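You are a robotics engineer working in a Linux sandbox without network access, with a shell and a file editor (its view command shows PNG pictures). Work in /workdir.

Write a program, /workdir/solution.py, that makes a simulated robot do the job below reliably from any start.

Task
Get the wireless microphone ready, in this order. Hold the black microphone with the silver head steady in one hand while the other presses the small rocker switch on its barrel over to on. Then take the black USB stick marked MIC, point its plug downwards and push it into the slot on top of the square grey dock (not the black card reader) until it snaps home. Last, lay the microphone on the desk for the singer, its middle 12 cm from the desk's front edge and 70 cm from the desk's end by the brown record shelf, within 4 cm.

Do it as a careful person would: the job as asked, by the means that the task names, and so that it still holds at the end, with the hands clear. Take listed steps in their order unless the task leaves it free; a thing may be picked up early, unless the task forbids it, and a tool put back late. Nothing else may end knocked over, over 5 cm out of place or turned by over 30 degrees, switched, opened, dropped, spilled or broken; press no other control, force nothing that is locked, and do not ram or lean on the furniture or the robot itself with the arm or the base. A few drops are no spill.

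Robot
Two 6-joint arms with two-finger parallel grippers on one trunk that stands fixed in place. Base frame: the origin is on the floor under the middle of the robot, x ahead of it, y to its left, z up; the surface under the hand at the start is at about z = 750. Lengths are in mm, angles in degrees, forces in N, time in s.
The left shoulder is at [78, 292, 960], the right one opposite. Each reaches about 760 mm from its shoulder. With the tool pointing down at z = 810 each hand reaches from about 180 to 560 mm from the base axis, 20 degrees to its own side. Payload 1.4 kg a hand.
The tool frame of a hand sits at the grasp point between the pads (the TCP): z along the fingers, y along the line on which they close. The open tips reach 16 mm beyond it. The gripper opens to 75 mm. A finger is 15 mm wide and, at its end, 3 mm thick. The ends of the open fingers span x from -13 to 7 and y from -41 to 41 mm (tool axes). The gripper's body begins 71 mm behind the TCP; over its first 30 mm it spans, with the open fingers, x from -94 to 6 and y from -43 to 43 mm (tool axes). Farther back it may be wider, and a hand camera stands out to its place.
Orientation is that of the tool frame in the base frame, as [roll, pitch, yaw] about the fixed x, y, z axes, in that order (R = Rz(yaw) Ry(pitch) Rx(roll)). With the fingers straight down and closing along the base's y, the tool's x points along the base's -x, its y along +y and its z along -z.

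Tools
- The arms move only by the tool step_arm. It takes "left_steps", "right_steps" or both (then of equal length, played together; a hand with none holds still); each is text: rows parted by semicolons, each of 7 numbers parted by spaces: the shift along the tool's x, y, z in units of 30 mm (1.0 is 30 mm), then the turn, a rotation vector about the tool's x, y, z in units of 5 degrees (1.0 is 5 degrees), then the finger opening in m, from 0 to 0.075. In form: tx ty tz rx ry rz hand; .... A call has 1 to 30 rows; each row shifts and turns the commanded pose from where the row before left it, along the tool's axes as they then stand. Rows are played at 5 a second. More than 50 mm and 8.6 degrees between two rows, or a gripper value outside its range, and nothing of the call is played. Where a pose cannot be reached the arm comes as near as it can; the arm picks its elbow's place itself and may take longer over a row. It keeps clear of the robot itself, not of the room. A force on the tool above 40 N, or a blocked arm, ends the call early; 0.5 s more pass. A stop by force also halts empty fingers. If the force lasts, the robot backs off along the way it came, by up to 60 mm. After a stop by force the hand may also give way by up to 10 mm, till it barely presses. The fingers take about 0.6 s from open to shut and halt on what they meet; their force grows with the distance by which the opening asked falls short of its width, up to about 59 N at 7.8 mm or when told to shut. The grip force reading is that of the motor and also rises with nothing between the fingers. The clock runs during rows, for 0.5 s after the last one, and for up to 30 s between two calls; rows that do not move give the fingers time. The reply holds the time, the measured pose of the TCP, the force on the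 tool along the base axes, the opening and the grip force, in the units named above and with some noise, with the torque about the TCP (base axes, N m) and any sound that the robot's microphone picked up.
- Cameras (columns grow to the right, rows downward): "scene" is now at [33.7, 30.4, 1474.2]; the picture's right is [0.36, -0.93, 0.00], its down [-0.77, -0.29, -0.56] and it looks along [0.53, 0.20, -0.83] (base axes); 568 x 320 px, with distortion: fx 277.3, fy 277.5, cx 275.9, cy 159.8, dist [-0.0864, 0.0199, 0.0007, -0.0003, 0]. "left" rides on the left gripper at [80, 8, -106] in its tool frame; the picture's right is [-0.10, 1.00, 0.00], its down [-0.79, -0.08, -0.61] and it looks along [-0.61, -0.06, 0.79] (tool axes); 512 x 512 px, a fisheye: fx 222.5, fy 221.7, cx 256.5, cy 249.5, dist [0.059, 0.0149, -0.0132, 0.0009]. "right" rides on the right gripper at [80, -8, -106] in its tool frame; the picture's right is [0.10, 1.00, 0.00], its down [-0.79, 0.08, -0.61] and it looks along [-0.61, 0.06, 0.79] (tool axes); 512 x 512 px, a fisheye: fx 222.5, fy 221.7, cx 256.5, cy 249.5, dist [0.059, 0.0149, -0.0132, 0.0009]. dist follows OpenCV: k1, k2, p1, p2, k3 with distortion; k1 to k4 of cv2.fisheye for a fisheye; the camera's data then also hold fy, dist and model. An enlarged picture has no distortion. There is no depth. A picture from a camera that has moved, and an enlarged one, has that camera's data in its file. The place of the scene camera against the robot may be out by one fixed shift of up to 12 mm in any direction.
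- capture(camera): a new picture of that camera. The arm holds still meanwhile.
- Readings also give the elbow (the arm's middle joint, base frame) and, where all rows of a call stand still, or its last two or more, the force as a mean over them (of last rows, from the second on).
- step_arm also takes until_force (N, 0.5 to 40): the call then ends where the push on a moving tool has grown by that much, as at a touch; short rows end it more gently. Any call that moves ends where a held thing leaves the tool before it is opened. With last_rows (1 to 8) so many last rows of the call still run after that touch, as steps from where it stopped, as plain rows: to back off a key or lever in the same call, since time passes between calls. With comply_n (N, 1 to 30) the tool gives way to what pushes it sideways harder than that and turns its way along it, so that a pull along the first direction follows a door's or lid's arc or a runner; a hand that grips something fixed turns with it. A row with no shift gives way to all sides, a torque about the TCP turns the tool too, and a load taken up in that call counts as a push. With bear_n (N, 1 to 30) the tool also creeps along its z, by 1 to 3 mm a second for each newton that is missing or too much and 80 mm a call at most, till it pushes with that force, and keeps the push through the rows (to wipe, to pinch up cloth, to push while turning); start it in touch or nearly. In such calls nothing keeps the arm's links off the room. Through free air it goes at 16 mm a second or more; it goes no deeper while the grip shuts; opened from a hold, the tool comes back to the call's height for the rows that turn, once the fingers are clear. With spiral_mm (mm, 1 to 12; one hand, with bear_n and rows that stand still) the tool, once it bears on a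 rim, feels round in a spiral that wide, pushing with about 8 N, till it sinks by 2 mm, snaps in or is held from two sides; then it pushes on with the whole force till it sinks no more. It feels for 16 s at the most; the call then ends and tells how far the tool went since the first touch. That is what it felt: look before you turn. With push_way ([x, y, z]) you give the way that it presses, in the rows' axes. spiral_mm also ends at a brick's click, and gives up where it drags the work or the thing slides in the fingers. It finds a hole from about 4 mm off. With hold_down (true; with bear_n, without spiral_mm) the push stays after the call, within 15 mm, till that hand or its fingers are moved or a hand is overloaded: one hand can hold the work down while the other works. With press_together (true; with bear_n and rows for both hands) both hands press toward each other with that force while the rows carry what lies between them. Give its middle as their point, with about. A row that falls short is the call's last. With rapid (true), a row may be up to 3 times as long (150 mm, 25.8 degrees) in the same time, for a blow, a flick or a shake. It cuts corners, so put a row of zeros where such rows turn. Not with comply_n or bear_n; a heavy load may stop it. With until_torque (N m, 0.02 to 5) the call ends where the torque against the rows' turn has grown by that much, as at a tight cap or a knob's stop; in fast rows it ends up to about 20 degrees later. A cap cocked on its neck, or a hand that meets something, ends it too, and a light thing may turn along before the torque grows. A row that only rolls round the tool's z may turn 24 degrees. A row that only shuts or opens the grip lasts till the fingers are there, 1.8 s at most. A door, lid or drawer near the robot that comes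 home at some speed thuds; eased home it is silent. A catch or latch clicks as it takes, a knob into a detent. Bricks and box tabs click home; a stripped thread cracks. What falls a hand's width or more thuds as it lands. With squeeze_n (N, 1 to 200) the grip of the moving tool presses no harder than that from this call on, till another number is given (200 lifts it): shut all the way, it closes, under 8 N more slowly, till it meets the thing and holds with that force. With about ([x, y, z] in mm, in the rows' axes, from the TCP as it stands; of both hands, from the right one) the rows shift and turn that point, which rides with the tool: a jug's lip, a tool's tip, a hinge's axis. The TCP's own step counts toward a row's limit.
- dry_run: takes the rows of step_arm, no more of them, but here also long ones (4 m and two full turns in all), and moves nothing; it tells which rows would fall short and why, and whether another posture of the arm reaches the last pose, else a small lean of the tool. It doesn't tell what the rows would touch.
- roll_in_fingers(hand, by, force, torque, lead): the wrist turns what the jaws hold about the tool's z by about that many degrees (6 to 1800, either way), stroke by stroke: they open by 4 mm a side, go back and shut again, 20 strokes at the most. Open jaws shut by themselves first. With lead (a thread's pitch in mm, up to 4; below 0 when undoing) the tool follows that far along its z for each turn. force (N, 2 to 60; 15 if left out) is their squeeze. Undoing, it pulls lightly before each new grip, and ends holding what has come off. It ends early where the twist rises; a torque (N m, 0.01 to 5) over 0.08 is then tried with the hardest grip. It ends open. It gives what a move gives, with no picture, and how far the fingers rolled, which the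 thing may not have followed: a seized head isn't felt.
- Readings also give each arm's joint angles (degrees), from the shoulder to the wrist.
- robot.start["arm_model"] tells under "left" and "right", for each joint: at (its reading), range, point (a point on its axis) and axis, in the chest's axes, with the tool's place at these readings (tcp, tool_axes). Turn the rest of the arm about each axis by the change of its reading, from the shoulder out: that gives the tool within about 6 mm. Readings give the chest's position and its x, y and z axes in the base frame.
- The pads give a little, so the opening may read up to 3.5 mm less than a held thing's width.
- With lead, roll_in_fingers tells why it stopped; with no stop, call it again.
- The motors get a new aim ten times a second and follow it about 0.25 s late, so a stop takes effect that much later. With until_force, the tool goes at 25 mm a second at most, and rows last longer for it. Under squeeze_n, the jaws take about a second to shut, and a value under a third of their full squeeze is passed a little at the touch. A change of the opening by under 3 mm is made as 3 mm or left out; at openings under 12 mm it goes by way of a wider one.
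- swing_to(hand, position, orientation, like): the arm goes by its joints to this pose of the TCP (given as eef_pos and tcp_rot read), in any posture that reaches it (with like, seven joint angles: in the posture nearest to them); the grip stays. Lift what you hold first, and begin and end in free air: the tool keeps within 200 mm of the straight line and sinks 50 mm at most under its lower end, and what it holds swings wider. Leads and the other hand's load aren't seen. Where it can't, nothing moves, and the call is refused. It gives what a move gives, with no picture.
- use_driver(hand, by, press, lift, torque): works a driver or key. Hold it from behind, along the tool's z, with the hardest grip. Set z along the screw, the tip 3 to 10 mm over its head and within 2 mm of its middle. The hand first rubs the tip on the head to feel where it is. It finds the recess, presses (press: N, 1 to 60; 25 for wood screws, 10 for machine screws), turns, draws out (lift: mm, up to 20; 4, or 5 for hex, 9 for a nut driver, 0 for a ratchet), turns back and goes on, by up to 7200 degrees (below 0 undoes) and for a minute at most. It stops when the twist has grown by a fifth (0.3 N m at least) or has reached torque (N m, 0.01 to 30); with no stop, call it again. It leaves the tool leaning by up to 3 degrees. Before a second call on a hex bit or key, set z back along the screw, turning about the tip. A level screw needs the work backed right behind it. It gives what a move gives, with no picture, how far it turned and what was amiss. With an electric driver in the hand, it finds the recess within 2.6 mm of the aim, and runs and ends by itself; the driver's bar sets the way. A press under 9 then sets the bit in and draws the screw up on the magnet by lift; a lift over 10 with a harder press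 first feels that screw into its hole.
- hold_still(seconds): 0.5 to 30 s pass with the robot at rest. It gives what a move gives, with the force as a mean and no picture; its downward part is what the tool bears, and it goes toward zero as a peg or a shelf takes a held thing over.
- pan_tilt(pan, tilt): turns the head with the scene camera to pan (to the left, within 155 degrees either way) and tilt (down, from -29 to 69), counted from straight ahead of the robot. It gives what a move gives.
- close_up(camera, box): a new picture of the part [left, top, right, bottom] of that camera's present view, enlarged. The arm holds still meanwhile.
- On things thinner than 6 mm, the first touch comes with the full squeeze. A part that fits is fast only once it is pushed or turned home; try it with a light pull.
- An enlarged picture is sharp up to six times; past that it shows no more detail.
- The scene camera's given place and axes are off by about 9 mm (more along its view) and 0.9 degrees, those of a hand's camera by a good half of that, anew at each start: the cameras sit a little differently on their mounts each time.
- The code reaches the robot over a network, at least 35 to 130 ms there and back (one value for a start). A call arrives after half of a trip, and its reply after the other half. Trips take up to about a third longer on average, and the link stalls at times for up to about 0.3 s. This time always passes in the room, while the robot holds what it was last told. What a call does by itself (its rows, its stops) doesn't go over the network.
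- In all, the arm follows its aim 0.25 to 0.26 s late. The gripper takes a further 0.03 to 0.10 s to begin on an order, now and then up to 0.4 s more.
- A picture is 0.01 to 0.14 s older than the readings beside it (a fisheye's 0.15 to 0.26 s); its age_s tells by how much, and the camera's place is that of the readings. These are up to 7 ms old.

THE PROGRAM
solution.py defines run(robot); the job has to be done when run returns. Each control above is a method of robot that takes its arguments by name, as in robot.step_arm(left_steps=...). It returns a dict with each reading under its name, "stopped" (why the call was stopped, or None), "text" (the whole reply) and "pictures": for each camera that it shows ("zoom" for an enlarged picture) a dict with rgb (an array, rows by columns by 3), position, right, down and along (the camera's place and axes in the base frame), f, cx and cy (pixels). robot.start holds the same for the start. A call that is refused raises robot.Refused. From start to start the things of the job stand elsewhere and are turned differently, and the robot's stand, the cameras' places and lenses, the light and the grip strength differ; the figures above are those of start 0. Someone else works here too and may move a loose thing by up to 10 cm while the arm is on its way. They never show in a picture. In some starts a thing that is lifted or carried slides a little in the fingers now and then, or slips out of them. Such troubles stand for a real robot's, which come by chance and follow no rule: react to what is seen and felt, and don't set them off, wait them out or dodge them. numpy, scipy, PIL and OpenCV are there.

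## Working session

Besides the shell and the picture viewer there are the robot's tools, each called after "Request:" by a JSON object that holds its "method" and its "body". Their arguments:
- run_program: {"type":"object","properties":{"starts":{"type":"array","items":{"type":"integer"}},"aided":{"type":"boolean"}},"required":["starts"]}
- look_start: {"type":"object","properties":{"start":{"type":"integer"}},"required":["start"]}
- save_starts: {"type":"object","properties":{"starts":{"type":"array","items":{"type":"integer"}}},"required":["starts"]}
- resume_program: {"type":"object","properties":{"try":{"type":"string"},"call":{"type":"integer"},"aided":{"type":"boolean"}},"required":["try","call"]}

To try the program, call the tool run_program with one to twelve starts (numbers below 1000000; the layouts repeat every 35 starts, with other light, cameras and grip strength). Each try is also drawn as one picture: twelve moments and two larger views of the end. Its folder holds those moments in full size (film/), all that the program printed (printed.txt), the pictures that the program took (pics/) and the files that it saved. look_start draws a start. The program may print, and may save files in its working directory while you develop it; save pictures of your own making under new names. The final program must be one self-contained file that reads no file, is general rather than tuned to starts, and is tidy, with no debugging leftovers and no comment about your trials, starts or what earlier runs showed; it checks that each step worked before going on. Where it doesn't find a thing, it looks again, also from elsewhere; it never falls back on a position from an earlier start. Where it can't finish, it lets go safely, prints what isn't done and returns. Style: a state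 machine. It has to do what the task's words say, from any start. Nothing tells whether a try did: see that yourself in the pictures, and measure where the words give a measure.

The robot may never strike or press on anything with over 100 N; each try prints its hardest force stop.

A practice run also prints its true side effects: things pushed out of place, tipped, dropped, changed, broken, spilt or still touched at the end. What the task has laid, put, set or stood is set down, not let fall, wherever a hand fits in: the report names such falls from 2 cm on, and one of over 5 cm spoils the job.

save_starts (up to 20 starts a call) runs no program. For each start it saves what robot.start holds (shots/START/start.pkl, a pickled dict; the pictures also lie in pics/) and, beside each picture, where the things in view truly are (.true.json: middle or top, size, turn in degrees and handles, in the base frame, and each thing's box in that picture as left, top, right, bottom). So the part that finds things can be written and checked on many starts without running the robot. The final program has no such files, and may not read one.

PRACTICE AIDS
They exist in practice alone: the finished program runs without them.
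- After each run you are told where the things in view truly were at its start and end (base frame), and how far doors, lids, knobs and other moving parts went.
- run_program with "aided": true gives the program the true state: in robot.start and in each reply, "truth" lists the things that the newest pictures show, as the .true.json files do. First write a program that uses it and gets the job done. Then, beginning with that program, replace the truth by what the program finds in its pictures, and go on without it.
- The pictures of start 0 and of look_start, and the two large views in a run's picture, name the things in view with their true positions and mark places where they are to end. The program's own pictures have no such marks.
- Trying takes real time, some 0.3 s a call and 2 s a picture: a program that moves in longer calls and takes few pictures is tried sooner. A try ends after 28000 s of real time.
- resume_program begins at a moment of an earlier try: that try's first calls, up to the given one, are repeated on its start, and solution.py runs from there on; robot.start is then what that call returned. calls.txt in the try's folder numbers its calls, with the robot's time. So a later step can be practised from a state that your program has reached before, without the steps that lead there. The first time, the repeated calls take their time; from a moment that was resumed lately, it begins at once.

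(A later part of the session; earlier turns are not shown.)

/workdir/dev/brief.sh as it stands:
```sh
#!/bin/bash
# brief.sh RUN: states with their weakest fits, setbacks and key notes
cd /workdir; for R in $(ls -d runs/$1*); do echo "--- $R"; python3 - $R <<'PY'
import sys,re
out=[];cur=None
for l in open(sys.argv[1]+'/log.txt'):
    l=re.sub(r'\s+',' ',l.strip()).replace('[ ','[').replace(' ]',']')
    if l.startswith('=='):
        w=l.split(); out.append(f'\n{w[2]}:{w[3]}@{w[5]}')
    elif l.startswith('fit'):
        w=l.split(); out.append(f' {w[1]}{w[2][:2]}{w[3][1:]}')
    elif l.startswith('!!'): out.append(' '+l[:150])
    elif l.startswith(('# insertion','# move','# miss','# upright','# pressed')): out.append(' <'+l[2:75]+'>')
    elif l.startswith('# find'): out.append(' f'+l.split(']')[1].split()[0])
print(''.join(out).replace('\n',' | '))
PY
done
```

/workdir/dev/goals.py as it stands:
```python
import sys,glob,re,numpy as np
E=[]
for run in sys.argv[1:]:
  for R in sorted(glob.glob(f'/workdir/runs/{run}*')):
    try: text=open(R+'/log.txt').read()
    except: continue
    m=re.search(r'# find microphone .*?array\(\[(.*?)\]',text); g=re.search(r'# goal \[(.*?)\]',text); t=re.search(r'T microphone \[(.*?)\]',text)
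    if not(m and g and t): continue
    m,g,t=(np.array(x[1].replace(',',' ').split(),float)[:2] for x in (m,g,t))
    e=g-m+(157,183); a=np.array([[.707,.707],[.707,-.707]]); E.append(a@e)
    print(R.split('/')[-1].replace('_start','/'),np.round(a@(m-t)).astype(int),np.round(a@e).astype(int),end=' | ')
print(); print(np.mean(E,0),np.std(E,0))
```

Request:
{"method": "run_program", "body": {"starts": [105,106,108,109,110,111,112,113]}}

```text
start 105: the program ran to its end; ended at 340 s after 181 calls; force stops 0; side effects: none; picture: runs/072_start105/film.png
truly, at the start (base frame, mm): wireless microphone middle [557.0, 137.0, 772.0], turned -135.0 degrees; microphone switch middle [552.0, 159.0, 787.0], turned to -10.0 degrees (shut -10.0, open 10.0); usb dock middle [638.0, -63.0, 766.0], turned 92.0 degrees; desk front top [173.0, -315.0, 750.0], turned -135.0 degrees; pitch wheel middle [417.0, -368.0, 790.0], turned to -0.0 degrees (shut -40.0, open 40.0); modulation wheel middle [396.0, -389.0, 790.0], turned to -0.0 degrees (shut 0.0, open 80.0); volume slider middle [374.0, -412.0, 813.0], slid to 22.0 (shut 0.0, open 44.0); octave down button middle [461.0, -409.0, 807.0], slid to -0.0 (shut 0.0, open 2.0); octave up button middle [440.0, -431.0, 807.0], slid to -0.0 (shut 0.0, open 2.0); first octave c key middle [358.0, -442.0, 799.0], turned to -0.0 degrees (shut 0.0, open 3.0); midi keyboard power switch middle [418.0, -454.0, 808.0], turned to 10.0 degrees (shut -10.0, open 10.0); first octave d key middle [341.0, -462.0, 799.0], turned to -0.0 degrees (shut 0.0, open 3.0); first octave c sharp key middle [373.0, -473.0, 804.0], turned to -0.0 degrees (shut 0.0, open 3.0); first octave e key middle [322.0, -480.0, 799.0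], turned to -0.0 degrees (shut 0.0, open 3.0); first octave d sharp key middle [353.0, -494.0, 804.0], turned to -0.0 degrees (shut 0.0, open 3.0); first octave f key middle [307.0, -493.0, 799.0], turned to -0.0 degrees (shut 0.0, open 3.0)
truly, at the end (base frame, mm): wireless microphone middle [416.0, -33.0, 772.0], turned -137.0 degrees; microphone switch middle [411.0, -11.0, 787.0], turned to 10.0 degrees (shut -10.0, open 10.0); usb dock middle [642.0, -70.0, 766.0], turned 89.0 degrees; desk front top [173.0, -315.0, 750.0], turned -135.0 degrees; first octave b key middle [254.0, -548.0, 799.0], turned to -0.0 degrees (shut 0.0, open 3.0); first octave a key middle [273.0, -531.0, 799.0], turned to -0.0 degrees (shut 0.0, open 3.0); second octave c key middle [242.0, -563.0, 799.0], turned to -0.0 degrees (shut 0.0, open 3.0); first octave g key middle [291.0, -512.0, 799.0], turned to -0.0 degrees (shut 0.0, open 3.0); first octave a sharp key middle [286.0, -564.0, 804.0], turned to -0.0 degrees (shut 0.0, open 3.0); first octave g sharp key middle [305.0, -544.0, 804.0], turned to -0.0 degrees (shut 0.0, open 3.0); second octave d key middle [224.0, -583.0, 799.0], turned to -0.0 degrees (shut 0.0, open 3.0); second octave c sharp key middle [257.0, -594.0, 804.0], turned to -0.0 degrees (shut 0.0, open 3.0); first octave f key middle [307.0, -493.0, 799.0], turned to -0.0 degrees (shut 0.0, open 3.0); first octave f sharp key middle [324.0, -524.0, 804.0], turned to -0.0 degrees (shut 0.0, open 3.0); second octave e key middle [205.0, -601.0, 799.0], turned to -0.0 degrees (shut 0.0, open 3.0); second octave d sharp key middle [237.0, -615.0, 804.0], turned to -0.0 degrees (shut 0.0, open 3.0)
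truly, parts that move: microphone switch turns from -10 (shut) to 10 (open) degrees: -10 at the start, -10 to 10 on the way, 10 at the end; pitch wheel turns from -40 (shut) to 40 (open) degrees: -0 at the start, -0 to -0 on the way, -0 at the end; modulation wheel turns from 0 (shut) to 80 (open) degrees: -0 at the start, -0 to -0 on the way, -0 at the end; volume slider slides from 0 (shut) to 44 (open) mm: 22 at the start, 22 to 22 on the way, 22 at the end; octave down button slides from 0 (shut) to 2 (open) mm: -0 at the start, -0 to -0 on the way, -0 at the end; octave up button slides from 0 (shut) to 2 (open) mm: -0 at the start, -0 to -0 on the way, -0 at the end; first octave c key turns from 0 (shut) to 3 (open) degrees: -0 at the start, -0 to -0 on the way, -0 at the end; midi keyboard power switch turns from -10 (shut) to 10 (open) degrees: 10 at the start, 10 to 10 on the way, 10 at the end
done: switch the microphone on
done: plug the MIC stick into the dock
done: lay the microphone at the singer's place

start 106: the program ran to its end; ended at 531 s after 311 calls; force stops 0; side effects: none; picture: runs/072_start106/film.png
truly, at the start (base frame, mm): wireless microphone middle [593.0, 101.0, 772.0], turned -135.0 degrees; microphone switch middle [587.0, 124.0, 787.0], turned to -10.0 degrees (shut -10.0, open 10.0); usb dock middle [623.0, -89.0, 764.0], turned 133.0 degrees; desk front top [209.0, -350.0, 750.0], turned -135.0 degrees; pitch wheel middle [453.0, -403.0, 790.0], turned to -0.0 degrees (shut -40.0, open 40.0); modulation wheel middle [432.0, -425.0, 790.0], turned to -0.0 degrees (shut 0.0, open 80.0); volume slider middle [409.0, -447.0, 813.0], slid to 22.0 (shut 0.0, open 44.0); octave down button middle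 [496.0, -445.0, 807.0], slid to -0.0 (shut 0.0, open 2.0); first octave c key middle [393.0, -477.0, 799.0], turned to -0.0 degrees (shut 0.0, open 3.0); octave up button middle [475.0, -466.0, 807.0], slid to -0.0 (shut 0.0, open 2.0); midi keyboard power switch middle [453.0, -489.0, 808.0], turned to 10.0 degrees (shut -10.0, open 10.0); first octave d key middle [376.0, -497.0, 799.0], turned to -0.0 degrees (shut 0.0, open 3.0); first octave c sharp key middle [408.0, -508.0, 804.0], turned to -0.0 degrees (shut 0.0, open 3.0); first octave e key middle [357.0, -515.0, 799.0], turned to -0.0 degrees (shut 0.0, open 3.0); first octave d sharp key middle [388.0, -529.0, 804.0], turned to -0.0 degrees (shut 0.0, open 3.0); first octave f key middle [342.0, -528.0, 799.0], turned to -0.0 degrees (shut 0.0, open 3.0)
truly, at the end (base frame, mm): wireless microphone middle [450.0, -63.0, 772.0], turned 6.0 degrees; microphone switch middle [431.0, -43.0, 778.0], turned to 10.0 degrees (shut -10.0, open 10.0); usb dock middle [617.0, -87.0, 764.0], turned 129.0 degrees; desk front top [209.0, -350.0, 750.0], turned -135.0 degrees; first octave a key middle [308.0, -566.0, 799.0], turned to -0.0 degrees (shut 0.0, open 3.0); first octave b key middle [289.0, -584.0, 799.0], turned to -0.0 degrees (shut 0.0, open 3.0); first octave g key middle [326.0, -547.0, 799.0], turned to -0.0 degrees (shut 0.0, open 3.0); second octave c key middle [277.0, -598.0, 799.0], turned to -0.0 degrees (shut 0.0, open 3.0); first octave f key middle [342.0, -528.0, 799.0], turned to -0.0 degrees (shut 0.0, open 3.0); second octave d key middle [260.0, -618.0, 799.0], turned to -0.0 degrees (shut 0.0, open 3.0); first octave a sharp key middle [321.0, -599.0, 804.0], turned to -0.0 degrees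 (shut 0.0, open 3.0); first octave g sharp key middle [340.0, -579.0, 804.0], turned to -0.0 degrees (shut 0.0, open 3.0); first octave e key middle [357.0, -515.0, 799.0], turned to -0.0 degrees (shut 0.0, open 3.0); first octave f sharp key middle [359.0, -559.0, 804.0], turned to -0.0 degrees (shut 0.0, open 3.0); second octave c sharp key middle [292.0, -629.0, 804.0], turned to -0.0 degrees (shut 0.0, open 3.0); second octave e key middle [241.0, -636.0, 799.0], turned to -0.0 degrees (shut 0.0, open 3.0)
truly, parts that move: microphone switch turns from -10 (shut) to 10 (open) degrees: -10 at the start, -10 to 10 on the way, 10 at the end; pitch wheel turns from -40 (shut) to 40 (open) degrees: -0 at the start, -0 to -0 on the way, -0 at the end; modulation wheel turns from 0 (shut) to 80 (open) degrees: -0 at the start, -0 to -0 on the way, -0 at the end; volume slider slides from 0 (shut) to 44 (open) mm: 22 at the start, 22 to 22 on the way, 22 at the end; octave down button slides from 0 (shut) to 2 (open) mm: -0 at the start, -0 to -0 on the way, -0 at the end; first octave c key turns from 0 (shut) to 3 (open) degrees: -0 at the start, -0 to -0 on the way, -0 at the end; octave up button slides from 0 (shut) to 2 (open) mm: -0 at the start, -0 to -0 on the way, -0 at the end; midi keyboard power switch turns from -10 (shut) to 10 (open) degrees: 10 at the start, 10 to 10 on the way, 10 at the end
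offer_mic: a move fell short: stopped in row 8 (left hand): the held thing left the tool; the commanded pose is now the measured one
offer_mic: a move fell short: stopped in row 9 (left hand): the held thing left the tool; the commanded pose is now the measured one
done: switch the microphone on
done: plug the MIC stick into the dock
done: lay the microphone at the singer's place

start 108: the program ran to its end; ended at 475 s after 277 calls; force stops 0; side effects: none; picture: runs/072_start108/film.png
truly, at the start (base frame, mm): wireless microphone middle [522.0, 101.0, 772.0], turned -135.0 degrees; microphone switch middle [516.0, 124.0, 787.0], turned to -10.0 degrees (shut -10.0, open 10.0); usb dock middle [522.0, -137.0, 764.0], turned -49.0 degrees; pitch wheel middle [382.0, -403.0, 790.0], turned to -0.0 degrees (shut -40.0, open 40.0); modulation wheel middle [361.0, -425.0, 790.0], turned to -0.0 degrees (shut 0.0, open 80.0); octave down button middle [425.0, -445.0, 807.0], slid to -0.0 (shut 0.0, open 2.0); volume slider middle [338.0, -447.0, 813.0], slid to 22.0 (shut 0.0, open 44.0); octave up button middle [405.0, -466.0, 807.0], slid to -0.0 (shut 0.0, open 2.0); usb stick middle [545.0, -240.0, 754.0], turned -65.0 degrees; midi keyboard power switch middle [382.0, -489.0, 808.0], turned to 10.0 degrees (shut -10.0, open 10.0); first octave c key middle [322.0, -477.0, 799.0], turned to -0.0 degrees (shut 0.0, open 3.0); usb stick middle [561.0, -351.0, 754.0], turned -73.0 degrees; usb stick middle [582.0, -306.0, 754.0], turned -35.0 degrees; usb stick middle [585.0, -259.0, 754.0], turned -57.0 degrees; first octave c sharp key middle [338.0, -508.0, 804.0], turned to -0.0 degrees (shut 0.0, open 3.0); first octave d key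 middle [305.0, -497.0, 799.0], turned to -0.0 degrees (shut 0.0, open 3.0)
truly, at the end (base frame, mm): wireless microphone middle [367.0, -82.0, 772.0], turned -126.0 degrees; microphone switch middle [358.0, -61.0, 787.0], turned to 10.0 degrees (shut -10.0, open 10.0); usb dock middle [521.0, -140.0, 764.0], turned -48.0 degrees; first octave f key middle [272.0, -528.0, 799.0], turned to -0.0 degrees (shut 0.0, open 3.0); first octave g key middle [255.0, -547.0, 799.0], turned to -0.0 degrees (shut 0.0, open 3.0); first octave e key middle [286.0, -515.0, 799.0], turned to -0.0 degrees (shut 0.0, open 3.0); first octave a key middle [237.0, -566.0, 799.0], turned to -0.0 degrees (shut 0.0, open 3.0); first octave f sharp key middle [289.0, -559.0, 804.0], turned to -0.0 degrees (shut 0.0, open 3.0); first octave g sharp key middle [270.0, -579.0, 804.0], turned to -0.0 degrees (shut 0.0, open 3.0); first octave d key middle [305.0, -497.0, 799.0], turned to -0.0 degrees (shut 0.0, open 3.0); first octave d sharp key middle [318.0, -529.0, 804.0], turned to -0.0 degrees (shut 0.0, open 3.0); first octave b key middle [219.0, -584.0, 799.0], turned to -0.0 degrees (shut 0.0, open 3.0); first octave a sharp key middle [251.0, -599.0, 804.0], turned to -0.0 degrees (shut 0.0, open 3.0); volume slider middle [338.0, -447.0, 813.0], slid to 22.0 (shut 0.0, open 44.0); first octave c key middle [322.0, -477.0, 799.0], turned to -0.0 degrees (shut 0.0, open 3.0); first octave c sharp key middle [338.0, -508.0, 804.0], turned to -0.0 degrees (shut 0.0, open 3.0)
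truly, parts that move: microphone switch turns from -10 (shut) to 10 (open) degrees: -10 at the start, -10 to 10 on the way, 10 at the end; pitch wheel turns from -40 (shut) to 40 (open) degrees: -0 at the start, -0 to -0 on the way, -0 at the end; modulation wheel turns from 0 (shut) to 80 (open) degrees: -0 at the start, -0 to -0 on the way, -0 at the end; octave down button slides from 0 (shut) to 2 (open) mm: -0 at the start, -0 to -0 on the way, -0 at the end; volume slider slides from 0 (shut) to 44 (open) mm: 22 at the start, 22 to 22 on the way, 22 at the end; octave up button slides from 0 (shut) to 2 (open) mm: -0 at the start, -0 to -0 on the way, -0 at the end; midi keyboard power switch turns from -10 (shut) to 10 (open) degrees: 10 at the start, 10 to 10 on the way, 10 at the end; first octave c key turns from 0 (shut) to 3 (open) degrees: -0 at the start, -0 to -0 on the way, -0 at the end
done: switch the microphone on
done: plug the MIC stick into the dock
done: lay the microphone at the singer's place

start 109: the program ran to its end; ended at 392 s after 216 calls; force stops 0; side effects: none; picture: runs/072_start109/film.png
truly, at the start (base frame, mm): wireless microphone middle [557.0, 137.0, 772.0], turned -135.0 degrees; microphone switch middle [552.0, 159.0, 787.0], turned to -10.0 degrees (shut -10.0, open 10.0); usb dock middle [635.0, -47.0, 767.0], turned 106.0 degrees; desk front top [173.0, -315.0, 750.0], turned -135.0 degrees; pitch wheel middle [417.0, -368.0, 790.0], turned to -0.0 degrees (shut -40.0, open 40.0); modulation wheel middle [396.0, -389.0, 790.0], turned to -0.0 degrees (shut 0.0, open 80.0); volume slider middle [374.0, -412.0, 813.0], slid to 22.0 (shut 0.0, open 44.0); octave down button middle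 [461.0, -409.0, 807.0], slid to -0.0 (shut 0.0, open 2.0); octave up button middle [440.0, -431.0, 807.0], slid to -0.0 (shut 0.0, open 2.0); first octave c key middle [358.0, -442.0, 799.0], turned to -0.0 degrees (shut 0.0, open 3.0); midi keyboard power switch middle [418.0, -454.0, 808.0], turned to 10.0 degrees (shut -10.0, open 10.0); first octave d key middle [341.0, -462.0, 799.0], turned to -0.0 degrees (shut 0.0, open 3.0); first octave c sharp key middle [373.0, -473.0, 804.0], turned to -0.0 degrees (shut 0.0, open 3.0); first octave e key middle [322.0, -480.0, 799.0], turned to -0.0 degrees (shut 0.0, open 3.0); first octave d sharp key middle [353.0, -494.0, 804.0], turned to -0.0 degrees (shut 0.0, open 3.0); first octave f key middle [307.0, -493.0, 799.0], turned to -0.0 degrees (shut 0.0, open 3.0)
truly, at the end (base frame, mm): wireless microphone middle [409.0, -47.0, 772.0], turned 19.0 degrees; microphone switch middle [388.0, -31.0, 762.0], turned to 10.0 degrees (shut -10.0, open 10.0); usb dock middle [637.0, -53.0, 767.0], turned 103.0 degrees; desk front top [173.0, -315.0, 750.0], turned -135.0 degrees; first octave b key middle [254.0, -548.0, 799.0], turned to -0.0 degrees (shut 0.0, open 3.0); first octave a key middle [273.0, -531.0, 799.0], turned to -0.0 degrees (shut 0.0, open 3.0); second octave c key middle [242.0, -563.0, 799.0], turned to -0.0 degrees (shut 0.0, open 3.0); first octave g key middle [291.0, -512.0, 799.0], turned to -0.0 degrees (shut 0.0, open 3.0); first octave a sharp key middle [286.0, -564.0, 804.0], turned to -0.0 degrees (shut 0.0, open 3.0); second octave d key middle [224.0, -583.0, 799.0], turned to -0.0 degrees (shut 0.0, open 3.0); first octave g sharp key middle [305.0, -544.0, 804.0], turned to -0.0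 degrees (shut 0.0, open 3.0); second octave c sharp key middle [257.0, -594.0, 804.0], turned to -0.0 degrees (shut 0.0, open 3.0); first octave f key middle [307.0, -493.0, 799.0], turned to -0.0 degrees (shut 0.0, open 3.0); first octave f sharp key middle [324.0, -524.0, 804.0], turned to -0.0 degrees (shut 0.0, open 3.0); second octave e key middle [205.0, -601.0, 799.0], turned to -0.0 degrees (shut 0.0, open 3.0); second octave d sharp key middle [237.0, -615.0, 804.0], turned to -0.0 degrees (shut 0.0, open 3.0)
truly, parts that move: microphone switch turns from -10 (shut) to 10 (open) degrees: -10 at the start, -10 to 10 on the way, 10 at the end; pitch wheel turns from -40 (shut) to 40 (open) degrees: -0 at the start, -0 to -0 on the way, -0 at the end; modulation wheel turns from 0 (shut) to 80 (open) degrees: -0 at the start, -0 to -0 on the way, -0 at the end; volume slider slides from 0 (shut) to 44 (open) mm: 22 at the start, 22 to 22 on the way, 22 at the end; octave down button slides from 0 (shut) to 2 (open) mm: -0 at the start, -0 to -0 on the way, -0 at the end; octave up button slides from 0 (shut) to 2 (open) mm: -0 at the start, -0 to -0 on the way, -0 at the end; first octave c key turns from 0 (shut) to 3 (open) degrees: -0 at the start, -0 to -0 on the way, -0 at the end; midi keyboard power switch turns from -10 (shut) to 10 (open) degrees: 10 at the start, 10 to 10 on the way, 10 at the end
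take_mic: a move fell short: stopped in row 8 (left hand): the held thing left the tool; the commanded pose is now the measured one
done: switch the microphone on
done: plug the MIC stick into the dock
done: lay the microphone at the singer's place

start 110: the program ran to its end; ended at 430 s after 254 calls; force stops 0; side effects: none; picture: runs/072_start110/film.png
truly, at the start (base frame, mm): wireless microphone middle [522.0, 101.0, 772.0], turned -135.0 degrees; microphone switch middle [516.0, 124.0, 787.0], turned to -10.0 degrees (shut -10.0, open 10.0); usb dock middle [586.0, -74.0, 766.0], turned 178.0 degrees; pitch wheel middle [382.0, -403.0, 790.0], turned to -0.0 degrees (shut -40.0, open 40.0); modulation wheel middle [361.0, -425.0, 790.0], turned to -0.0 degrees (shut 0.0, open 80.0); octave down button middle [425.0, -445.0, 807.0], slid to -0.0 (shut 0.0, open 2.0); volume slider middle [338.0, -447.0, 813.0], slid to 22.0 (shut 0.0, open 44.0); octave up button middle [405.0, -466.0, 807.0], slid to -0.0 (shut 0.0, open 2.0); midi keyboard power switch middle [382.0, -489.0, 808.0], turned to 10.0 degrees (shut -10.0, open 10.0); usb stick middle [545.0, -240.0, 754.0], turned -65.0 degrees; first octave c key middle [322.0, -477.0, 799.0], turned to -0.0 degrees (shut 0.0, open 3.0); usb stick middle [561.0, -351.0, 754.0], turned -73.0 degrees; usb stick middle [582.0, -306.0, 754.0], turned -35.0 degrees; first octave c sharp key middle [338.0, -508.0, 804.0], turned to -0.0 degrees (shut 0.0, open 3.0); usb stick middle [585.0, -259.0, 754.0], turned -56.0 degrees; first octave d key middle [305.0, -497.0, 799.0], turned to -0.0 degrees (shut 0.0, open 3.0)
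truly, at the end (base frame, mm): wireless microphone middle [373.0, -76.0, 772.0], turned -134.0 degrees; microphone switch middle [367.0, -53.0, 787.0], turned to 10.0 degrees (shut -10.0, open 10.0); usb dock middle [581.0, -76.0, 766.0], turned 178.0 degrees; first octave f key middle [272.0, -528.0, 799.0], turned to -0.0 degrees (shut 0.0, open 3.0); first octave g key middle [255.0, -547.0, 799.0], turned to -0.0 degrees (shut 0.0, open 3.0); first octave e key middle [286.0, -515.0, 799.0], turned to -0.0 degrees (shut 0.0, open 3.0); first octave a key middle [237.0, -566.0, 799.0], turned to -0.0 degrees (shut 0.0, open 3.0); first octave f sharp key middle [289.0, -559.0, 804.0], turned to -0.0 degrees (shut 0.0, open 3.0); first octave g sharp key middle [270.0, -579.0, 804.0], turned to -0.0 degrees (shut 0.0, open 3.0); first octave d key middle [305.0, -497.0, 799.0], turned to -0.0 degrees (shut 0.0, open 3.0); first octave d sharp key middle [318.0, -529.0, 804.0], turned to -0.0 degrees (shut 0.0, open 3.0); first octave b key middle [219.0, -584.0, 799.0], turned to -0.0 degrees (shut 0.0, open 3.0); first octave a sharp key middle [251.0, -599.0, 804.0], turned to -0.0 degrees (shut 0.0, open 3.0); volume slider middle [338.0, -447.0, 813.0], slid to 22.0 (shut 0.0, open 44.0); first octave c key middle [322.0, -477.0, 799.0], turned to -0.0 degrees (shut 0.0, open 3.0); first octave c sharp key middle [338.0, -508.0, 804.0], turned to -0.0 degrees (shut 0.0, open 3.0)
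truly, parts that move: microphone switch turns from -10 (shut) to 10 (open) degrees: -10 at the start, -10 to 10 on the way, 10 at the end; pitch wheel turns from -40 (shut) to 40 (open) degrees: -0 at the start, -0 to -0 on the way, -0 at the end; modulation wheel turns from 0 (shut) to 80 (open) degrees: -0 at the start, -0 to -0 on the way, -0 at the end; octave down button slides from 0 (shut) to 2 (open) mm: -0 at the start, -0 to -0 on the way, -0 at the end; volume slider slides from 0 (shut) to 44 (open) mm: 22 at the start, 22 to 22 on the way, 22 at the end; octave up button slides from 0 (shut) to 2 (open) mm: -0 at the start, -0 to -0 on the way, -0 at the end; midi keyboard power switch turns from -10 (shut) to 10 (open) degrees: 10 at the start, 10 to 10 on the way, 10 at the end; first octave c key turns from 0 (shut) to 3 (open) degrees: -0 at the start, -0 to -0 on the way, -0 at the end
done: switch the microphone on
done: plug the MIC stick into the dock
done: lay the microphone at the singer's place

start 111: the program ran to its end; ended at 364 s after 219 calls; force stops 0; side effects: none; picture: runs/072_start111/film.png
truly, at the start (base frame, mm): wireless microphone middle [487.0, 137.0, 772.0], turned -135.0 degrees; microphone switch middle [481.0, 159.0, 787.0], turned to -10.0 degrees (shut -10.0, open 10.0); usb dock middle [523.0, -62.0, 764.0], turned -132.0 degrees; pitch wheel middle [347.0, -368.0, 790.0], turned to -0.0 degrees (shut -40.0, open 40.0); octave down button middle [390.0, -409.0, 807.0], slid to -0.0 (shut 0.0, open 2.0); modulation wheel middle [326.0, -389.0, 790.0], turned to -0.0 degrees (shut 0.0, open 80.0); octave up button middle [369.0, -431.0, 807.0], slid to -0.0 (shut 0.0, open 2.0);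 volume slider middle [303.0, -412.0, 813.0], slid to 22.0 (shut 0.0, open 44.0); midi keyboard power switch middle [347.0, -454.0, 808.0], turned to 10.0 degrees (shut -10.0, open 10.0); usb stick middle [526.0, -316.0, 754.0], turned -73.0 degrees; usb stick middle [510.0, -204.0, 754.0], turned -65.0 degrees; first octave c key middle [287.0, -442.0, 799.0], turned to -0.0 degrees (shut 0.0, open 3.0); usb stick middle [546.0, -270.0, 754.0], turned -35.0 degrees; first octave c sharp key middle [302.0, -473.0, 804.0], turned to -0.0 degrees (shut 0.0, open 3.0); usb stick middle [550.0, -224.0, 754.0], turned -57.0 degrees; first octave d key middle [270.0, -462.0, 799.0], turned to -0.0 degrees (shut 0.0, open 3.0)
truly, at the end (base frame, mm): wireless microphone middle [344.0, -30.0, 772.0], turned -136.0 degrees; microphone switch middle [338.0, -7.0, 787.0], turned to 10.0 degrees (shut -10.0, open 10.0); usb dock middle [517.0, -58.0, 764.0], turned -132.0 degrees; first octave f sharp key middle [253.0, -524.0, 804.0], turned to -0.0 degrees (shut 0.0, open 3.0); first octave g sharp key middle [234.0, -544.0, 804.0], turned to -0.0 degrees (shut 0.0, open 3.0); first octave g key middle [220.0, -512.0, 799.0], turned to -0.0 degrees (shut 0.0, open 3.0); first octave f key middle [236.0, -493.0, 799.0], turned to -0.0 degrees (shut 0.0, open 3.0); first octave a key middle [202.0, -531.0, 799.0], turned to -0.0 degrees (shut 0.0, open 3.0); first octave a sharp key middle [215.0, -564.0, 804.0], turned to -0.0 degrees (shut 0.0, open 3.0); first octave e key middle [251.0, -480.0, 799.0], turned to -0.0 degrees (shut 0.0, open 3.0); first octave d sharp key middle [282.0, -494.0, 804.0], turned to -0.0 degrees (shut 0.0, open 3.0); first octave b key middle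 [183.0, -548.0, 799.0], turned to -0.0 degrees (shut 0.0, open 3.0); first octave d key middle [270.0, -462.0, 799.0], turned to -0.0 degrees (shut 0.0, open 3.0); first octave c sharp key middle [302.0, -473.0, 804.0], turned to -0.0 degrees (shut 0.0, open 3.0); second octave c key middle [171.0, -563.0, 799.0], turned to -0.0 degrees (shut 0.0, open 3.0); second octave c sharp key middle [186.0, -594.0, 804.0], turned to -0.0 degrees (shut 0.0, open 3.0)
truly, parts that move: microphone switch turns from -10 (shut) to 10 (open) degrees: -10 at the start, -10 to 10 on the way, 10 at the end; pitch wheel turns from -40 (shut) to 40 (open) degrees: -0 at the start, -0 to -0 on the way, -0 at the end; octave down button slides from 0 (shut) to 2 (open) mm: -0 at the start, -0 to -0 on the way, -0 at the end; modulation wheel turns from 0 (shut) to 80 (open) degrees: -0 at the start, -0 to -0 on the way, -0 at the end; octave up button slides from 0 (shut) to 2 (open) mm: -0 at the start, -0 to -0 on the way, -0 at the end; volume slider slides from 0 (shut) to 44 (open) mm: 22 at the start, 22 to 22 on the way, 22 at the end; midi keyboard power switch turns from -10 (shut) to 10 (open) degrees: 10 at the start, 10 to 10 on the way, 10 at the end; first octave c key turns from 0 (shut) to 3 (open) degrees: -0 at the start, -0 to -0 on the way, -0 at the end
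done: switch the microphone on
done: plug the MIC stick into the dock
done: lay the microphone at the singer's place

start 112: the program ran to its end; ended at 428 s after 250 calls; force stops 0; side effects: none; picture: runs/072_start112/film.png
truly, at the start (base frame, mm): wireless microphone middle [487.0, 66.0, 772.0], turned -135.0 degrees; microphone switch middle [481.0, 89.0, 787.0], turned to -10.0 degrees (shut -10.0, open 10.0); usb dock middle [545.0, -115.0, 764.0], turned -157.0 degrees; microphone receiver middle [375.0, -49.0, 754.0], turned -135.0 degrees; card reader middle [587.0, -21.0, 763.0], turned -135.0 degrees; usb stick middle [510.0, -275.0, 754.0], turned -65.0 degrees; pitch wheel middle [347.0, -438.0, 790.0], turned to -0.0 degrees (shut -40.0, open 40.0); modulation wheel middle [326.0, -460.0, 790.0], turned to -0.0 degrees (shut 0.0, open 80.0); volume slider middle [303.0, -482.0, 813.0], slid to 22.0 (shut 0.0, open 44.0)
truly, at the end (base frame, mm): wireless microphone middle [337.0, -106.0, 772.0], turned -134.0 degrees; microphone switch middle [331.0, -84.0, 787.0], turned to 10.0 degrees (shut -10.0, open 10.0); usb dock middle [543.0, -114.0, 764.0], turned -157.0 degrees; volume slider middle [303.0, -482.0, 813.0], slid to 22.0 (shut 0.0, open 44.0); first octave e key middle [251.0, -550.0, 799.0], turned to -0.0 degrees (shut 0.0, open 3.0); first octave d key middle [270.0, -532.0, 799.0], turned to -0.0 degrees (shut 0.0, open 3.0); first octave f key middle [237.0, -563.0, 799.0], turned to -0.0 degrees (shut 0.0, open 3.0); first octave c key middle [287.0, -513.0, 799.0], turned to -0.0 degrees (shut 0.0, open 3.0); first octave d sharp key middle [282.0, -564.0, 804.0], turned to -0.0 degrees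 (shut 0.0, open 3.0); first octave c sharp key middle [302.0, -544.0, 804.0], turned to -0.0 degrees (shut 0.0, open 3.0); first octave g key middle [220.0, -583.0, 799.0], turned to -0.0 degrees (shut 0.0, open 3.0); first octave f sharp key middle [253.0, -595.0, 804.0], turned to -0.0 degrees (shut 0.0, open 3.0); first octave g sharp key middle [234.0, -614.0, 804.0], turned to -0.0 degrees (shut 0.0, open 3.0); first octave a key middle [202.0, -601.0, 799.0], turned to -0.0 degrees (shut 0.0, open 3.0); midi keyboard power switch middle [347.0, -525.0, 808.0], turned to 10.0 degrees (shut -10.0, open 10.0); first octave a sharp key middle [215.0, -634.0, 804.0], turned to -0.0 degrees (shut 0.0, open 3.0)
truly, parts that move: microphone switch turns from -10 (shut) to 10 (open) degrees: -10 at the start, -10 to 10 on the way, 10 at the end; pitch wheel turns from -40 (shut) to 40 (open) degrees: -0 at the start, -0 to -0 on the way, -0 at the end; modulation wheel turns from 0 (shut) to 80 (open) degrees: -0 at the start, -0 to -0 on the way, -0 at the end; volume slider slides from 0 (shut) to 44 (open) mm: 22 at the start, 22 to 22 on the way, 22 at the end; first octave e key turns from 0 (shut) to 3 (open) degrees: -0 at the start, -0 to -0 on the way, -0 at the end; first octave d key turns from 0 (shut) to 3 (open) degrees: -0 at the start, -0 to -0 on the way, -0 at the end; first octave f key turns from 0 (shut) to 3 (open) degrees: -0 at the start, -0 to -0 on the way, -0 at the end; first octave c key turns from 0 (shut) to 3 (open) degrees: -0 at the start, -0 to -0 on the way, -0 at the end
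done: switch the microphone on
done: plug the MIC stick into the dock
done: lay the microphone at the singer's place

start 113: the program ran to its end; ended at 397 s after 224 calls; force stops 0; side effects: none; picture: runs/072_start113/film.png
truly, at the start (base frame, mm): wireless microphone middle [557.0, 66.0, 772.0], turned -135.0 degrees; usb dock middle [612.0, -121.0, 767.0], turned 176.0 degrees; desk front top [173.0, -385.0, 750.0], turned -135.0 degrees; microphone receiver middle [445.0, -49.0, 754.0], turned -135.0 degrees; pitch wheel middle [417.0, -438.0, 790.0], turned to -0.0 degrees (shut -40.0, open 40.0); volume slider middle [374.0, -482.0, 813.0], slid to 22.0 (shut 0.0, open 44.0); modulation wheel middle [396.0, -460.0, 790.0], turned to -0.0 degrees (shut 0.0, open 80.0)
truly, at the end (base frame, mm): wireless microphone middle [409.0, -105.0, 772.0], turned -135.0 degrees; microphone switch middle [403.0, -82.0, 787.0], turned to 10.0 degrees (shut -10.0, open 10.0); usb dock middle [609.0, -121.0, 767.0], turned 176.0 degrees; desk front top [173.0, -385.0, 750.0], turned -135.0 degrees; first octave f key middle [307.0, -563.0, 799.0], turned to -0.0 degrees (shut 0.0, open 3.0); first octave g key middle [291.0, -583.0, 799.0], turned to -0.0 degrees (shut 0.0, open 3.0); first octave e key middle [322.0, -550.0, 799.0], turned to -0.0 degrees (shut 0.0, open 3.0); first octave a key middle [273.0, -601.0, 799.0], turned to -0.0 degrees (shut 0.0, open 3.0); first octave d key middle [341.0, -532.0, 799.0], turned to -0.0 degrees (shut 0.0, open 3.0); volume slider middle [374.0, -482.0, 813.0], slid to 22.0 (shut 0.0, open 44.0); first octave b key middle [254.0, -619.0, 799.0], turned to -0.0 degrees (shut 0.0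, open 3.0); first octave f sharp key middle [324.0, -595.0, 804.0], turned to -0.0 degrees (shut 0.0, open 3.0); first octave c key middle [358.0, -513.0, 799.0], turned to -0.0 degrees (shut 0.0, open 3.0); first octave g sharp key middle [305.0, -615.0, 804.0], turned to -0.0 degrees (shut 0.0, open 3.0); first octave d sharp key middle [353.0, -564.0, 804.0], turned to -0.0 degrees (shut 0.0, open 3.0); second octave c key middle [242.0, -634.0, 799.0], turned to -0.0 degrees (shut 0.0, open 3.0)
truly, parts that move: pitch wheel turns from -40 (shut) to 40 (open) degrees: -0 at the start, -0 to -0 on the way, -0 at the end; volume slider slides from 0 (shut) to 44 (open) mm: 22 at the start, 22 to 22 on the way, 22 at the end; modulation wheel turns from 0 (shut) to 80 (open) degrees: -0 at the start, -0 to -0 on the way, -0 at the end; first octave f key turns from 0 (shut) to 3 (open) degrees: -0 at the start, -0 to -0 on the way, -0 at the end; first octave g key turns from 0 (shut) to 3 (open) degrees: -0 at the start, -0 to -0 on the way, -0 at the end; first octave e key turns from 0 (shut) to 3 (open) degrees: -0 at the start, -0 to -0 on the way, -0 at the end; first octave a key turns from 0 (shut) to 3 (open) degrees: -0 at the start, -0 to -0 on the way, -0 at the end; first octave d key turns from 0 (shut) to 3 (open) degrees: -0 at the start, -0 to -0 on the way, -0 at the end
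done: switch the microphone on
done: plug the MIC stick into the dock
done: lay the microphone at the singer's place
```

```bash
cd /workdir; dev/brief.sh 072 | sed -E 's/ [0-9]+(mi|ot|do|st|of|on)\.[0-9]+//g' | cut -c1-1200; cd dev; sed -i 's/if not(m and g and t): continue/if not(m and g): continue\n    t=t or m/' goals.py; python3 goals.py 060 062 064 066 067 071 072 | tail -3 | sed 's/\[ *-\?[0-9]* *-\?[0-9]*\] \[/[/g'
```

```text
--- runs/072_start105
 | 0:clear_hands@0 | 1:survey@3 f0.92 f0.93 f0.9 | 2:gauge_cameras@9 | 3:take_mic@17 | 4:offer_mic@31 | 5:press_switch@39 | 6:return_mic@59 | 7:survey@71 f0.9 f0.93 f0.91 | 8:take_stick@77 <insertion 3.286009964893811 0 55 room 0.36351951891818146> <move stick 15.810181216005656 left (array([-8. , -3.9, 0.]), array([0. , > | 9:survey@98 f0.92 f0.93 f0.9 | 10:take_stick@104 <insertion 3.194958141439887 0 55 room 16.53963620631737> | 11:aim_stick@116 | 12:enter_slot@127 | 13:straighten@138 <upright [-0.3 -0.4 -10.3]> | 14:push_home@144 | 15:leave_stick@147 | 16:survey@151 f0.89 | 17:check_place@155 <miss [-155.8 -179.8 -0.]> | 18:take_mic@155 | 19:lay_mic@168 | 20:survey@177 f0.93 | 21:check_place@181 <miss [-3.8 -6.1 -0.]>
--- runs/072_start106
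 | 0:clear_hands@0 | 1:survey@7 f0.9 f0.97 f0.9 | 2:gauge_cameras@13 | 3:take_mic@25 | 4:offer_mic@41 !! offer_mic: a move fell short: stopped in row 8 (left hand): the held thing left the tool; the commanded pose is now the measured one | 5:recover@42 | 6:survey@49 f0.9 f0.96 f0.9 | 7:gauge_cameras@55 | 8:take_mic@55 | 9:offer_mic@67 !! offer_mic: a move fell short: stopped in row 9 (left hand): the held thing left the tool; the commanded pose is now the measured one | 10:recover@68 | 11:survey@75 f0.8 f0.8 f0.84 f0.97 f0.89 | 12:gauge_cameras@83 | 13:take_mic@83 | 14:offer_mic@97 | 15:press_switch@105 | 16:press_switch@129 | 17:return_mic@151 | 18:survey@168 f0.75 f0.79 f0.0 f0.0 f0.95 f0.9 | 19:take_stick@177 <insertion 13.457684991273776 0 55 room 4.44937052087788> <move stick 15.737165031715845 left (array([-11.5, -25.7, 0.]), array([0. > | 20:survey@200 f0.78 f0.78 f0.0 f0.0 f0.95 f0.92 | 21:take_stick@209 <insertion 13.69813513902043 0 55 room 16.53963620631737> | 22:aim_stick@224 | 23:enter_slot@238 | 24:straighten@255 <upright [-0. -0.6 -9.6]> | 25:push_home@261 | 26:leave_stick@268 | 27:survey@272 f0.8 f0.79 f0.0 f0.0 | 28:check_place@279 <miss [-99. -109.3 -0.]> | 29:tak
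--- runs/072_start108
 | 0:clear_hands@0 | 1:survey@2 f0.92 f0.97 f0.93 | 2:gauge_cameras@8 | 3:take_mic@16 | 4:offer_mic@30 | 5:press_switch@38 | 6:return_mic@56 | 7:survey@67 f0.91 f0.97 f0.93 | 8:take_stick@73 <insertion 20.0 180 30 room 2.250228328900857> <move stick 14.89653563342502 left (array([-33.1, 9.9, 0.]), array([0. , 0> | 9:survey@97 f0.9 f0.97 f0.93 | 10:take_stick@103 <insertion 20.0 180 30 room 17.898987136344232> | 11:hand_over@118 | 12:aim_stick@145 | 13:enter_slot@156 | 14:withdraw_plug@183 | 15:enter_slot@186 | 16:straighten@206 <upright [-0.5 1.5 -10.5]> | 17:push_home@212 | 18:leave_stick@218 | 19:survey@222 f0.9 | 20:check_place@226 <miss [-154.3 -194. -0.]> | 21:take_mic@226 | 22:lay_mic@240 | 23:survey@249 f0.96 | 24:check_place@253 <miss [-16.2 -6.1 -0.]> | 25:take_mic@253 | 26:lay_mic@265 | 27:survey@273 f0.96 | 28:check_place@277 <miss [-0.9 -3.5 -0.]>
--- runs/072_start109
 | 0:clear_hands@0 | 1:survey@3 f0.85 f0.93 f0.93 | 2:gauge_cameras@9 | 3:take_mic@17 | 4:offer_mic@32 | 5:press_switch@40 | 6:return_mic@61 | 7:survey@73 f0.83 f0.92 f0.92 | 8:take_stick@79 <insertion -15.439666108372947 0 55 room 0.7809698192771664> <move stick 15.771810867154137 left (array([-10.1, -10.2, 0.]), array([0. > | 9:survey@98 f0.85 f0.92 f0.93 | 10:take_stick@104 <insertion -15.439666108372947 0 55 room 16.53963620631737> | 11:aim_stick@117 | 12:enter_slot@128 | 13:straighten@149 <upright [0.7 -1.2 -10.3]> | 14:push_home@155 | 15:leave_stick@161 | 16:survey@165 f0.85 | 17:check_place@169 <miss [-149.5 -176.5 -0.]> | 18:take_mic@169 !! take_mic: a move fell short: stopped in row 8 (left hand): the held thing left the tool; the commanded pose is now the measured one | 19:recover@183 | 20:survey@186 f0.87 | 21:check_place@190 <miss [-99.2 -164.6 -0.]> | 22:take_mic@190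 | 23:lay_mic@203 | 24:survey@212 f0.87 | 25:check_place@216 <miss [-0.6 6.4 -0.]>
--- runs/072_start110
 | 0:clear_hands@0 | 1:survey@2 f0.86 f0.99 f0.91 | 2:gauge_cameras@8 | 3:take_mic@16 | 4:offer_mic@32 | 5:press_switch@41 | 6:press_switch@61 | 7:press_switch@81 | 8:return_mic@100 | 9:survey@113 f0.93 f0.98 f0.91 | 10:take_stick@119 <insertion 16.377284292566767 -90 40 room 6.942022328763966> <move stick 17.05733260786494 left (array([-29. , 20.3, 0.]), array([0. , > | 11:survey@138 f0.91 f0.98 f0.9 | 12:take_stick@144 <insertion 16.25 -90 45 room 18.937527965902657> | 13:hand_over@156 | 14:aim_stick@184 | 15:enter_slot@195 | 16:straighten@212 <upright [-1.2 -0.7 -9.8]> | 17:push_home@218 | 18:leave_stick@221 | 19:survey@225 f0.92 | 20:check_place@229 <miss [-148.4 -171.5 -0.]> | 21:take_mic@229 | 22:lay_mic@242 | 23:survey@250 f0.95 | 24:check_place@254 <miss [7.1 10.9 -0.]>
--- runs/072_start111
 | 0:clear_hands@0 | 1:survey@3 f0.92 f0.96 f0.91 | 2:gauge_cameras@9 | 3:take_mic@17 | 4:offer_mic@30 | 5:press_switch@38 | 6:press_switch@58 | 7:return_mic@81 | 8:survey@93 f0.91 f0.95 f0.9 | 9:take_stick@99 <insertion 20.0 -90 30 room 21.2138517410709> | 10:hand_over@115 | 11:aim_stick@142 | 12:enter_slot@153 | 13:straighten@173 <upright [-0.3 -0. -10.2]> | 14:push_home@179 | 15:leave_stick@186 | 16:survey@190 f0.91 | 17:check_place@194 <miss [-154.6 -176.2 -0.]> | 18:take_mic@194 | 19:lay_mic@207 | 20:survey@215 f0.95 | 21:check_place@219 <miss [-1.9 -4.1 -0.]>
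--- runs/072_start112
 | 0:clear_hands@0 | 1:survey@3 f0.94 f0.98 f0.91 | 2:gauge_cameras@9 | 3:take_mic@17 | 4:offer_mic@30 | 5:press_switch@38 | 6:return_mic@61 | 7:survey@73 f0.94 f0.98 f0.93 | 8:take_stick@79 <insertion 20.0 -90 30 room 4.902338058879443> <move stick 16.017108564855217 left (array([-22. , 27.4, 0.]), array([0. ,> | 9:survey@99 f0.94 f0.98 f0.94 | 10:take_stick@105 <insertion 20.0 -90 30 room 18.418434972930452> | 11:hand_over@120 | 12:aim_stick@150 | 13:enter_slot@161 | 14:straighten@181 <upright [0.8 -1. 0.1]> | 15:withdraw_plug@187 | 16:enter_slot@190 | 17:straighten@205 <upright [-1.1 0.2 -10.2]> | 18:push_home@211 | 19:leave_stick@217 | 20:survey@221 f0.94 | 21:check_place@225 <miss [-151.1 -171.6 -0.]> | 22:take_mic@225 | 23:lay_mic@238 | 24:survey@246 f0.97 | 25:check_place@250 <miss [3.9 2.7 -0.]>
--- runs/072_start113
 | 0:clear_hands@0 | 1:survey@2 f0.92 f0.98 f0.91 | 2:gauge_cameras@8 | 3:take_mic@16 | 4:offer_mic@28 | 5:press_switch@36 | 6:press_switch@56 | 7:return_mic@73 | 8:survey@85 f0.9 f0.98 f0.9 | 9:take_stick@91 <insertion 16.25 -90 45 room -190.0> <move stick 10.405942077044958 right (array([-46.7, 7.6, 0.]), array([0. ,> | 10:survey@110 f0.91 f0.98 f0.91 | 11:take_stick@116 <insertion 16.25 -90 45 room 15.579315384231982> | 12:hand_over@128 | 13:aim_stick@156 | 14:enter_slot@167 | 15:straighten@181 <upright [-1.1 -0.2 -10.]> | 16:push_home@187 | 17:leave_stick@190 | 18:survey@194 f0.91 | 19:check_place@198 <miss [-148. -164.5 -0.]> | 20:take_mic@198 | 21:lay_mic@212 | 22:survey@220 f0.96 | 23:check_place@224 <miss [7.9 7.3 -0.]>
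060/11 [ 552 -279] | 060/12 [-11   8] | 060/3 [ 660 -126] | 060/4 [18 -2] | 060/6 [ 531 -268] | 060/7 [23  0] | 060/8 [22 -6] | 060/9 [0 8] | 062/11 [ 530 -252] | 062/14 [-7  6] | 062/15 [13 -1] | 062/16 [ 679 -220] | 062/18 [12 -3] | 062/19 [ 528 -253] | 062/20 [-1  5] | 062/6 [ 530 -275] | 064/21 [-6  5] | 064/22 [-6  5] | 064/23 [-5  5] | 064/24 [15 -1] | 064/25 [0 2] | 064/26 [7 2] | 064/27 [ 529 -274] | 066/21 [-6  5] | 066/22 [-6  5] | 066/25 [0 2] | 066/28 [14 -1] | 066/29 [0 4] | 066/30 [24 -6] | 066/31 [ 287 -638] | 067/32 [5 3] | 067/33 [ 7 -2] | 067/34 [7 3] | 067/38 [2 3] | 067/56 [13  0] | 067/57 [9 5] | 071/11 [16  0] | 071/37 [ 5 -1] | 071/38 [-1  4] | 071/46 [0 6] | 072/105 [10  1] | 072/106 [11 -4] | 072/108 [-1  8] | 072/109 [7 8] | 072/110 [16  0] | 072/111 [12 -2] | 072/112 [13 -1] | 072/113 [19 -3] | 
[105.80696875 -52.35187708] [211.82060789 126.43034946]
```

```bash
cd /workdir; grep -n -B9 -A1 "held thing left" runs/072_start106/log.txt | grep -v '^.*!!' | cut -c1-170 | head -40; grep -n -B6 "held thing left" runs/072_start109/log.txt | cut -c1-170 | head -9; grep -l "held thing left" runs/0[67]*/log.txt | tr '\n' ' '
```

```text
43-# touch 0.2
44-36 71.1 l n2  [574.7, 158.8, 782.5] [-179.9, 51.8, 112.1] F[-0.3, 0.0, -2.6] o60.1/0.0 
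45-37 72.0 l n2  [577.6, 158.8, 786.0] [179.6, 52.0, 111.7] F[1.5, -0.5, -3.0] o60.1/0.0 
46-38 73.0 l n2  [579.4, 157.8, 792.6] [178.7, 52.2, 110.9] F[3.7, -0.6, -1.8] o60.1/0.0 
47-39 74.0 l n2  [575.1, 159.2, 786.3] [179.4, 52.0, 111.5] F[5.5, -0.7, -1.8] o60.1/0.0 
48-# touched [ 10.3  -6.  -15.2] [ 3.2  1.2 -0.8] [-0.3  0.5  1.6]
49-40 76.0 l n5  [574.6, 158.8, 786.4] [179.4, 52.1, 111.5] F[4.7, -1.0, 0.3] o31.5/55.3 
50-41 78.1 l n8  [577.4, 159.5, 819.2] [178.4, 60.0, 111.1] F[6.5, -0.2, -3.2] o31.5/54.6 
51-== snap 4 offer_mic call 41 t 78.1
52:42 81.6 l n25  [526.9, 96.8, 835.7] [173.4, 62.5, 106.3] F[-0.4, 0.4, 0.5] o0.0/37.6 ['stopped in row 8 (left hand): the held thing left the tool; the commanded pose i
54-== snap 5 recover call 42 t 81.6
--
77-62 121.5 l n7  [545.3, 123.8, 805.0] [179.8, 51.3, 107.9] F[0.1, -0.8, 1.8] o59.8/0.1 
78-63 124.0 l n10  [546.0, 124.3, 778.6] [179.7, 51.6, 107.5] F[0.2, -0.2, 2.9] o59.8/0.1 
79-64 125.2 l n3  [545.7, 123.6, 779.7] [179.7, 51.6, 107.4] F[-1.9, -0.3, 0.0] o59.8/0.1 
80-# touch -1.1
81-65 126.2 l n2  [545.8, 124.5, 783.5] [-179.1, 51.2, 108.5] F[-2.0, 1.1, -1.6] o59.8/0.0 
82-# touched [  9.9  -2.7 -14.8] [ 2.6  0.7 -1.2] [ 0.4 -0.1 -0.4]
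83-66 128.2 l n5  [546.0, 124.1, 783.8] [-179.2, 51.3, 108.3] F[0.3, -0.1, 0.7] o31.7/54.9 
84-67 130.3 l n8  [546.9, 122.6, 814.5] [-179.8, 58.8, 108.3] F[5.5, -0.6, -3.6] o31.7/54.6 
85-== snap 9 offer_mic call 67 t 130.3
86:68 134.0 l n21  [489.8, 48.2, 828.6] [175.1, 61.5, 102.2] F[-0.7, 0.2, -0.1] o0.0/40.8 ['stopped in row 9 (left hand): the held thing left the tool; the commanded pose
88-== snap 10 recover call 68 t 134.0
223-# touch 1.4
224-179 325.0 l n2  [553.6, 137.4, 767.6] [-175.3, 32.6, 118.6] F[-0.8, 0.6, -1.8] o59.8/0.2 
225-180 326.0 l n2  [554.0, 137.3, 769.4] [-175.2, 32.5, 118.6] F[-1.0, 0.4, -0.7] o59.8/0.0 
226-181 327.0 l n2  [555.7, 136.6, 772.4] [-175.3, 32.6, 118.5] F[-0.7, 0.6, -2.2] o59.8/0.0 
227-# touched [ 9.5 14.6  2. ] [ 1.1 -3.1 -0.7] [ 0.9 -0.2  0.7]
228-182 328.8 l n5  [554.7, 136.6, 775.0] [-175.1, 32.2, 118.8] F[0.0, 0.1, 0.3] o35.0/49.8 
229:183 331.1 l n9  [562.3, 133.2, 823.4] [-175.8, 41.7, 118.4] F[-2.1, 0.0, 1.0] o0.0/35.4 ['stopped in row 8 (left hand): the held thing left the tool; the commanded po
230:!! take_mic: a move fell short: stopped in row 8 (left hand): the held thing left the tool; the commanded pose is now the measured one
runs/060_start12/log.txt runs/060_start8/log.txt runs/060_start9/log.txt runs/064_start22/log.txt runs/064_start25/log.txt runs/066_start22/log.txt runs/067_start57/log.txt runs/072_start106/log.txt runs/072_start109/log.txt 
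```

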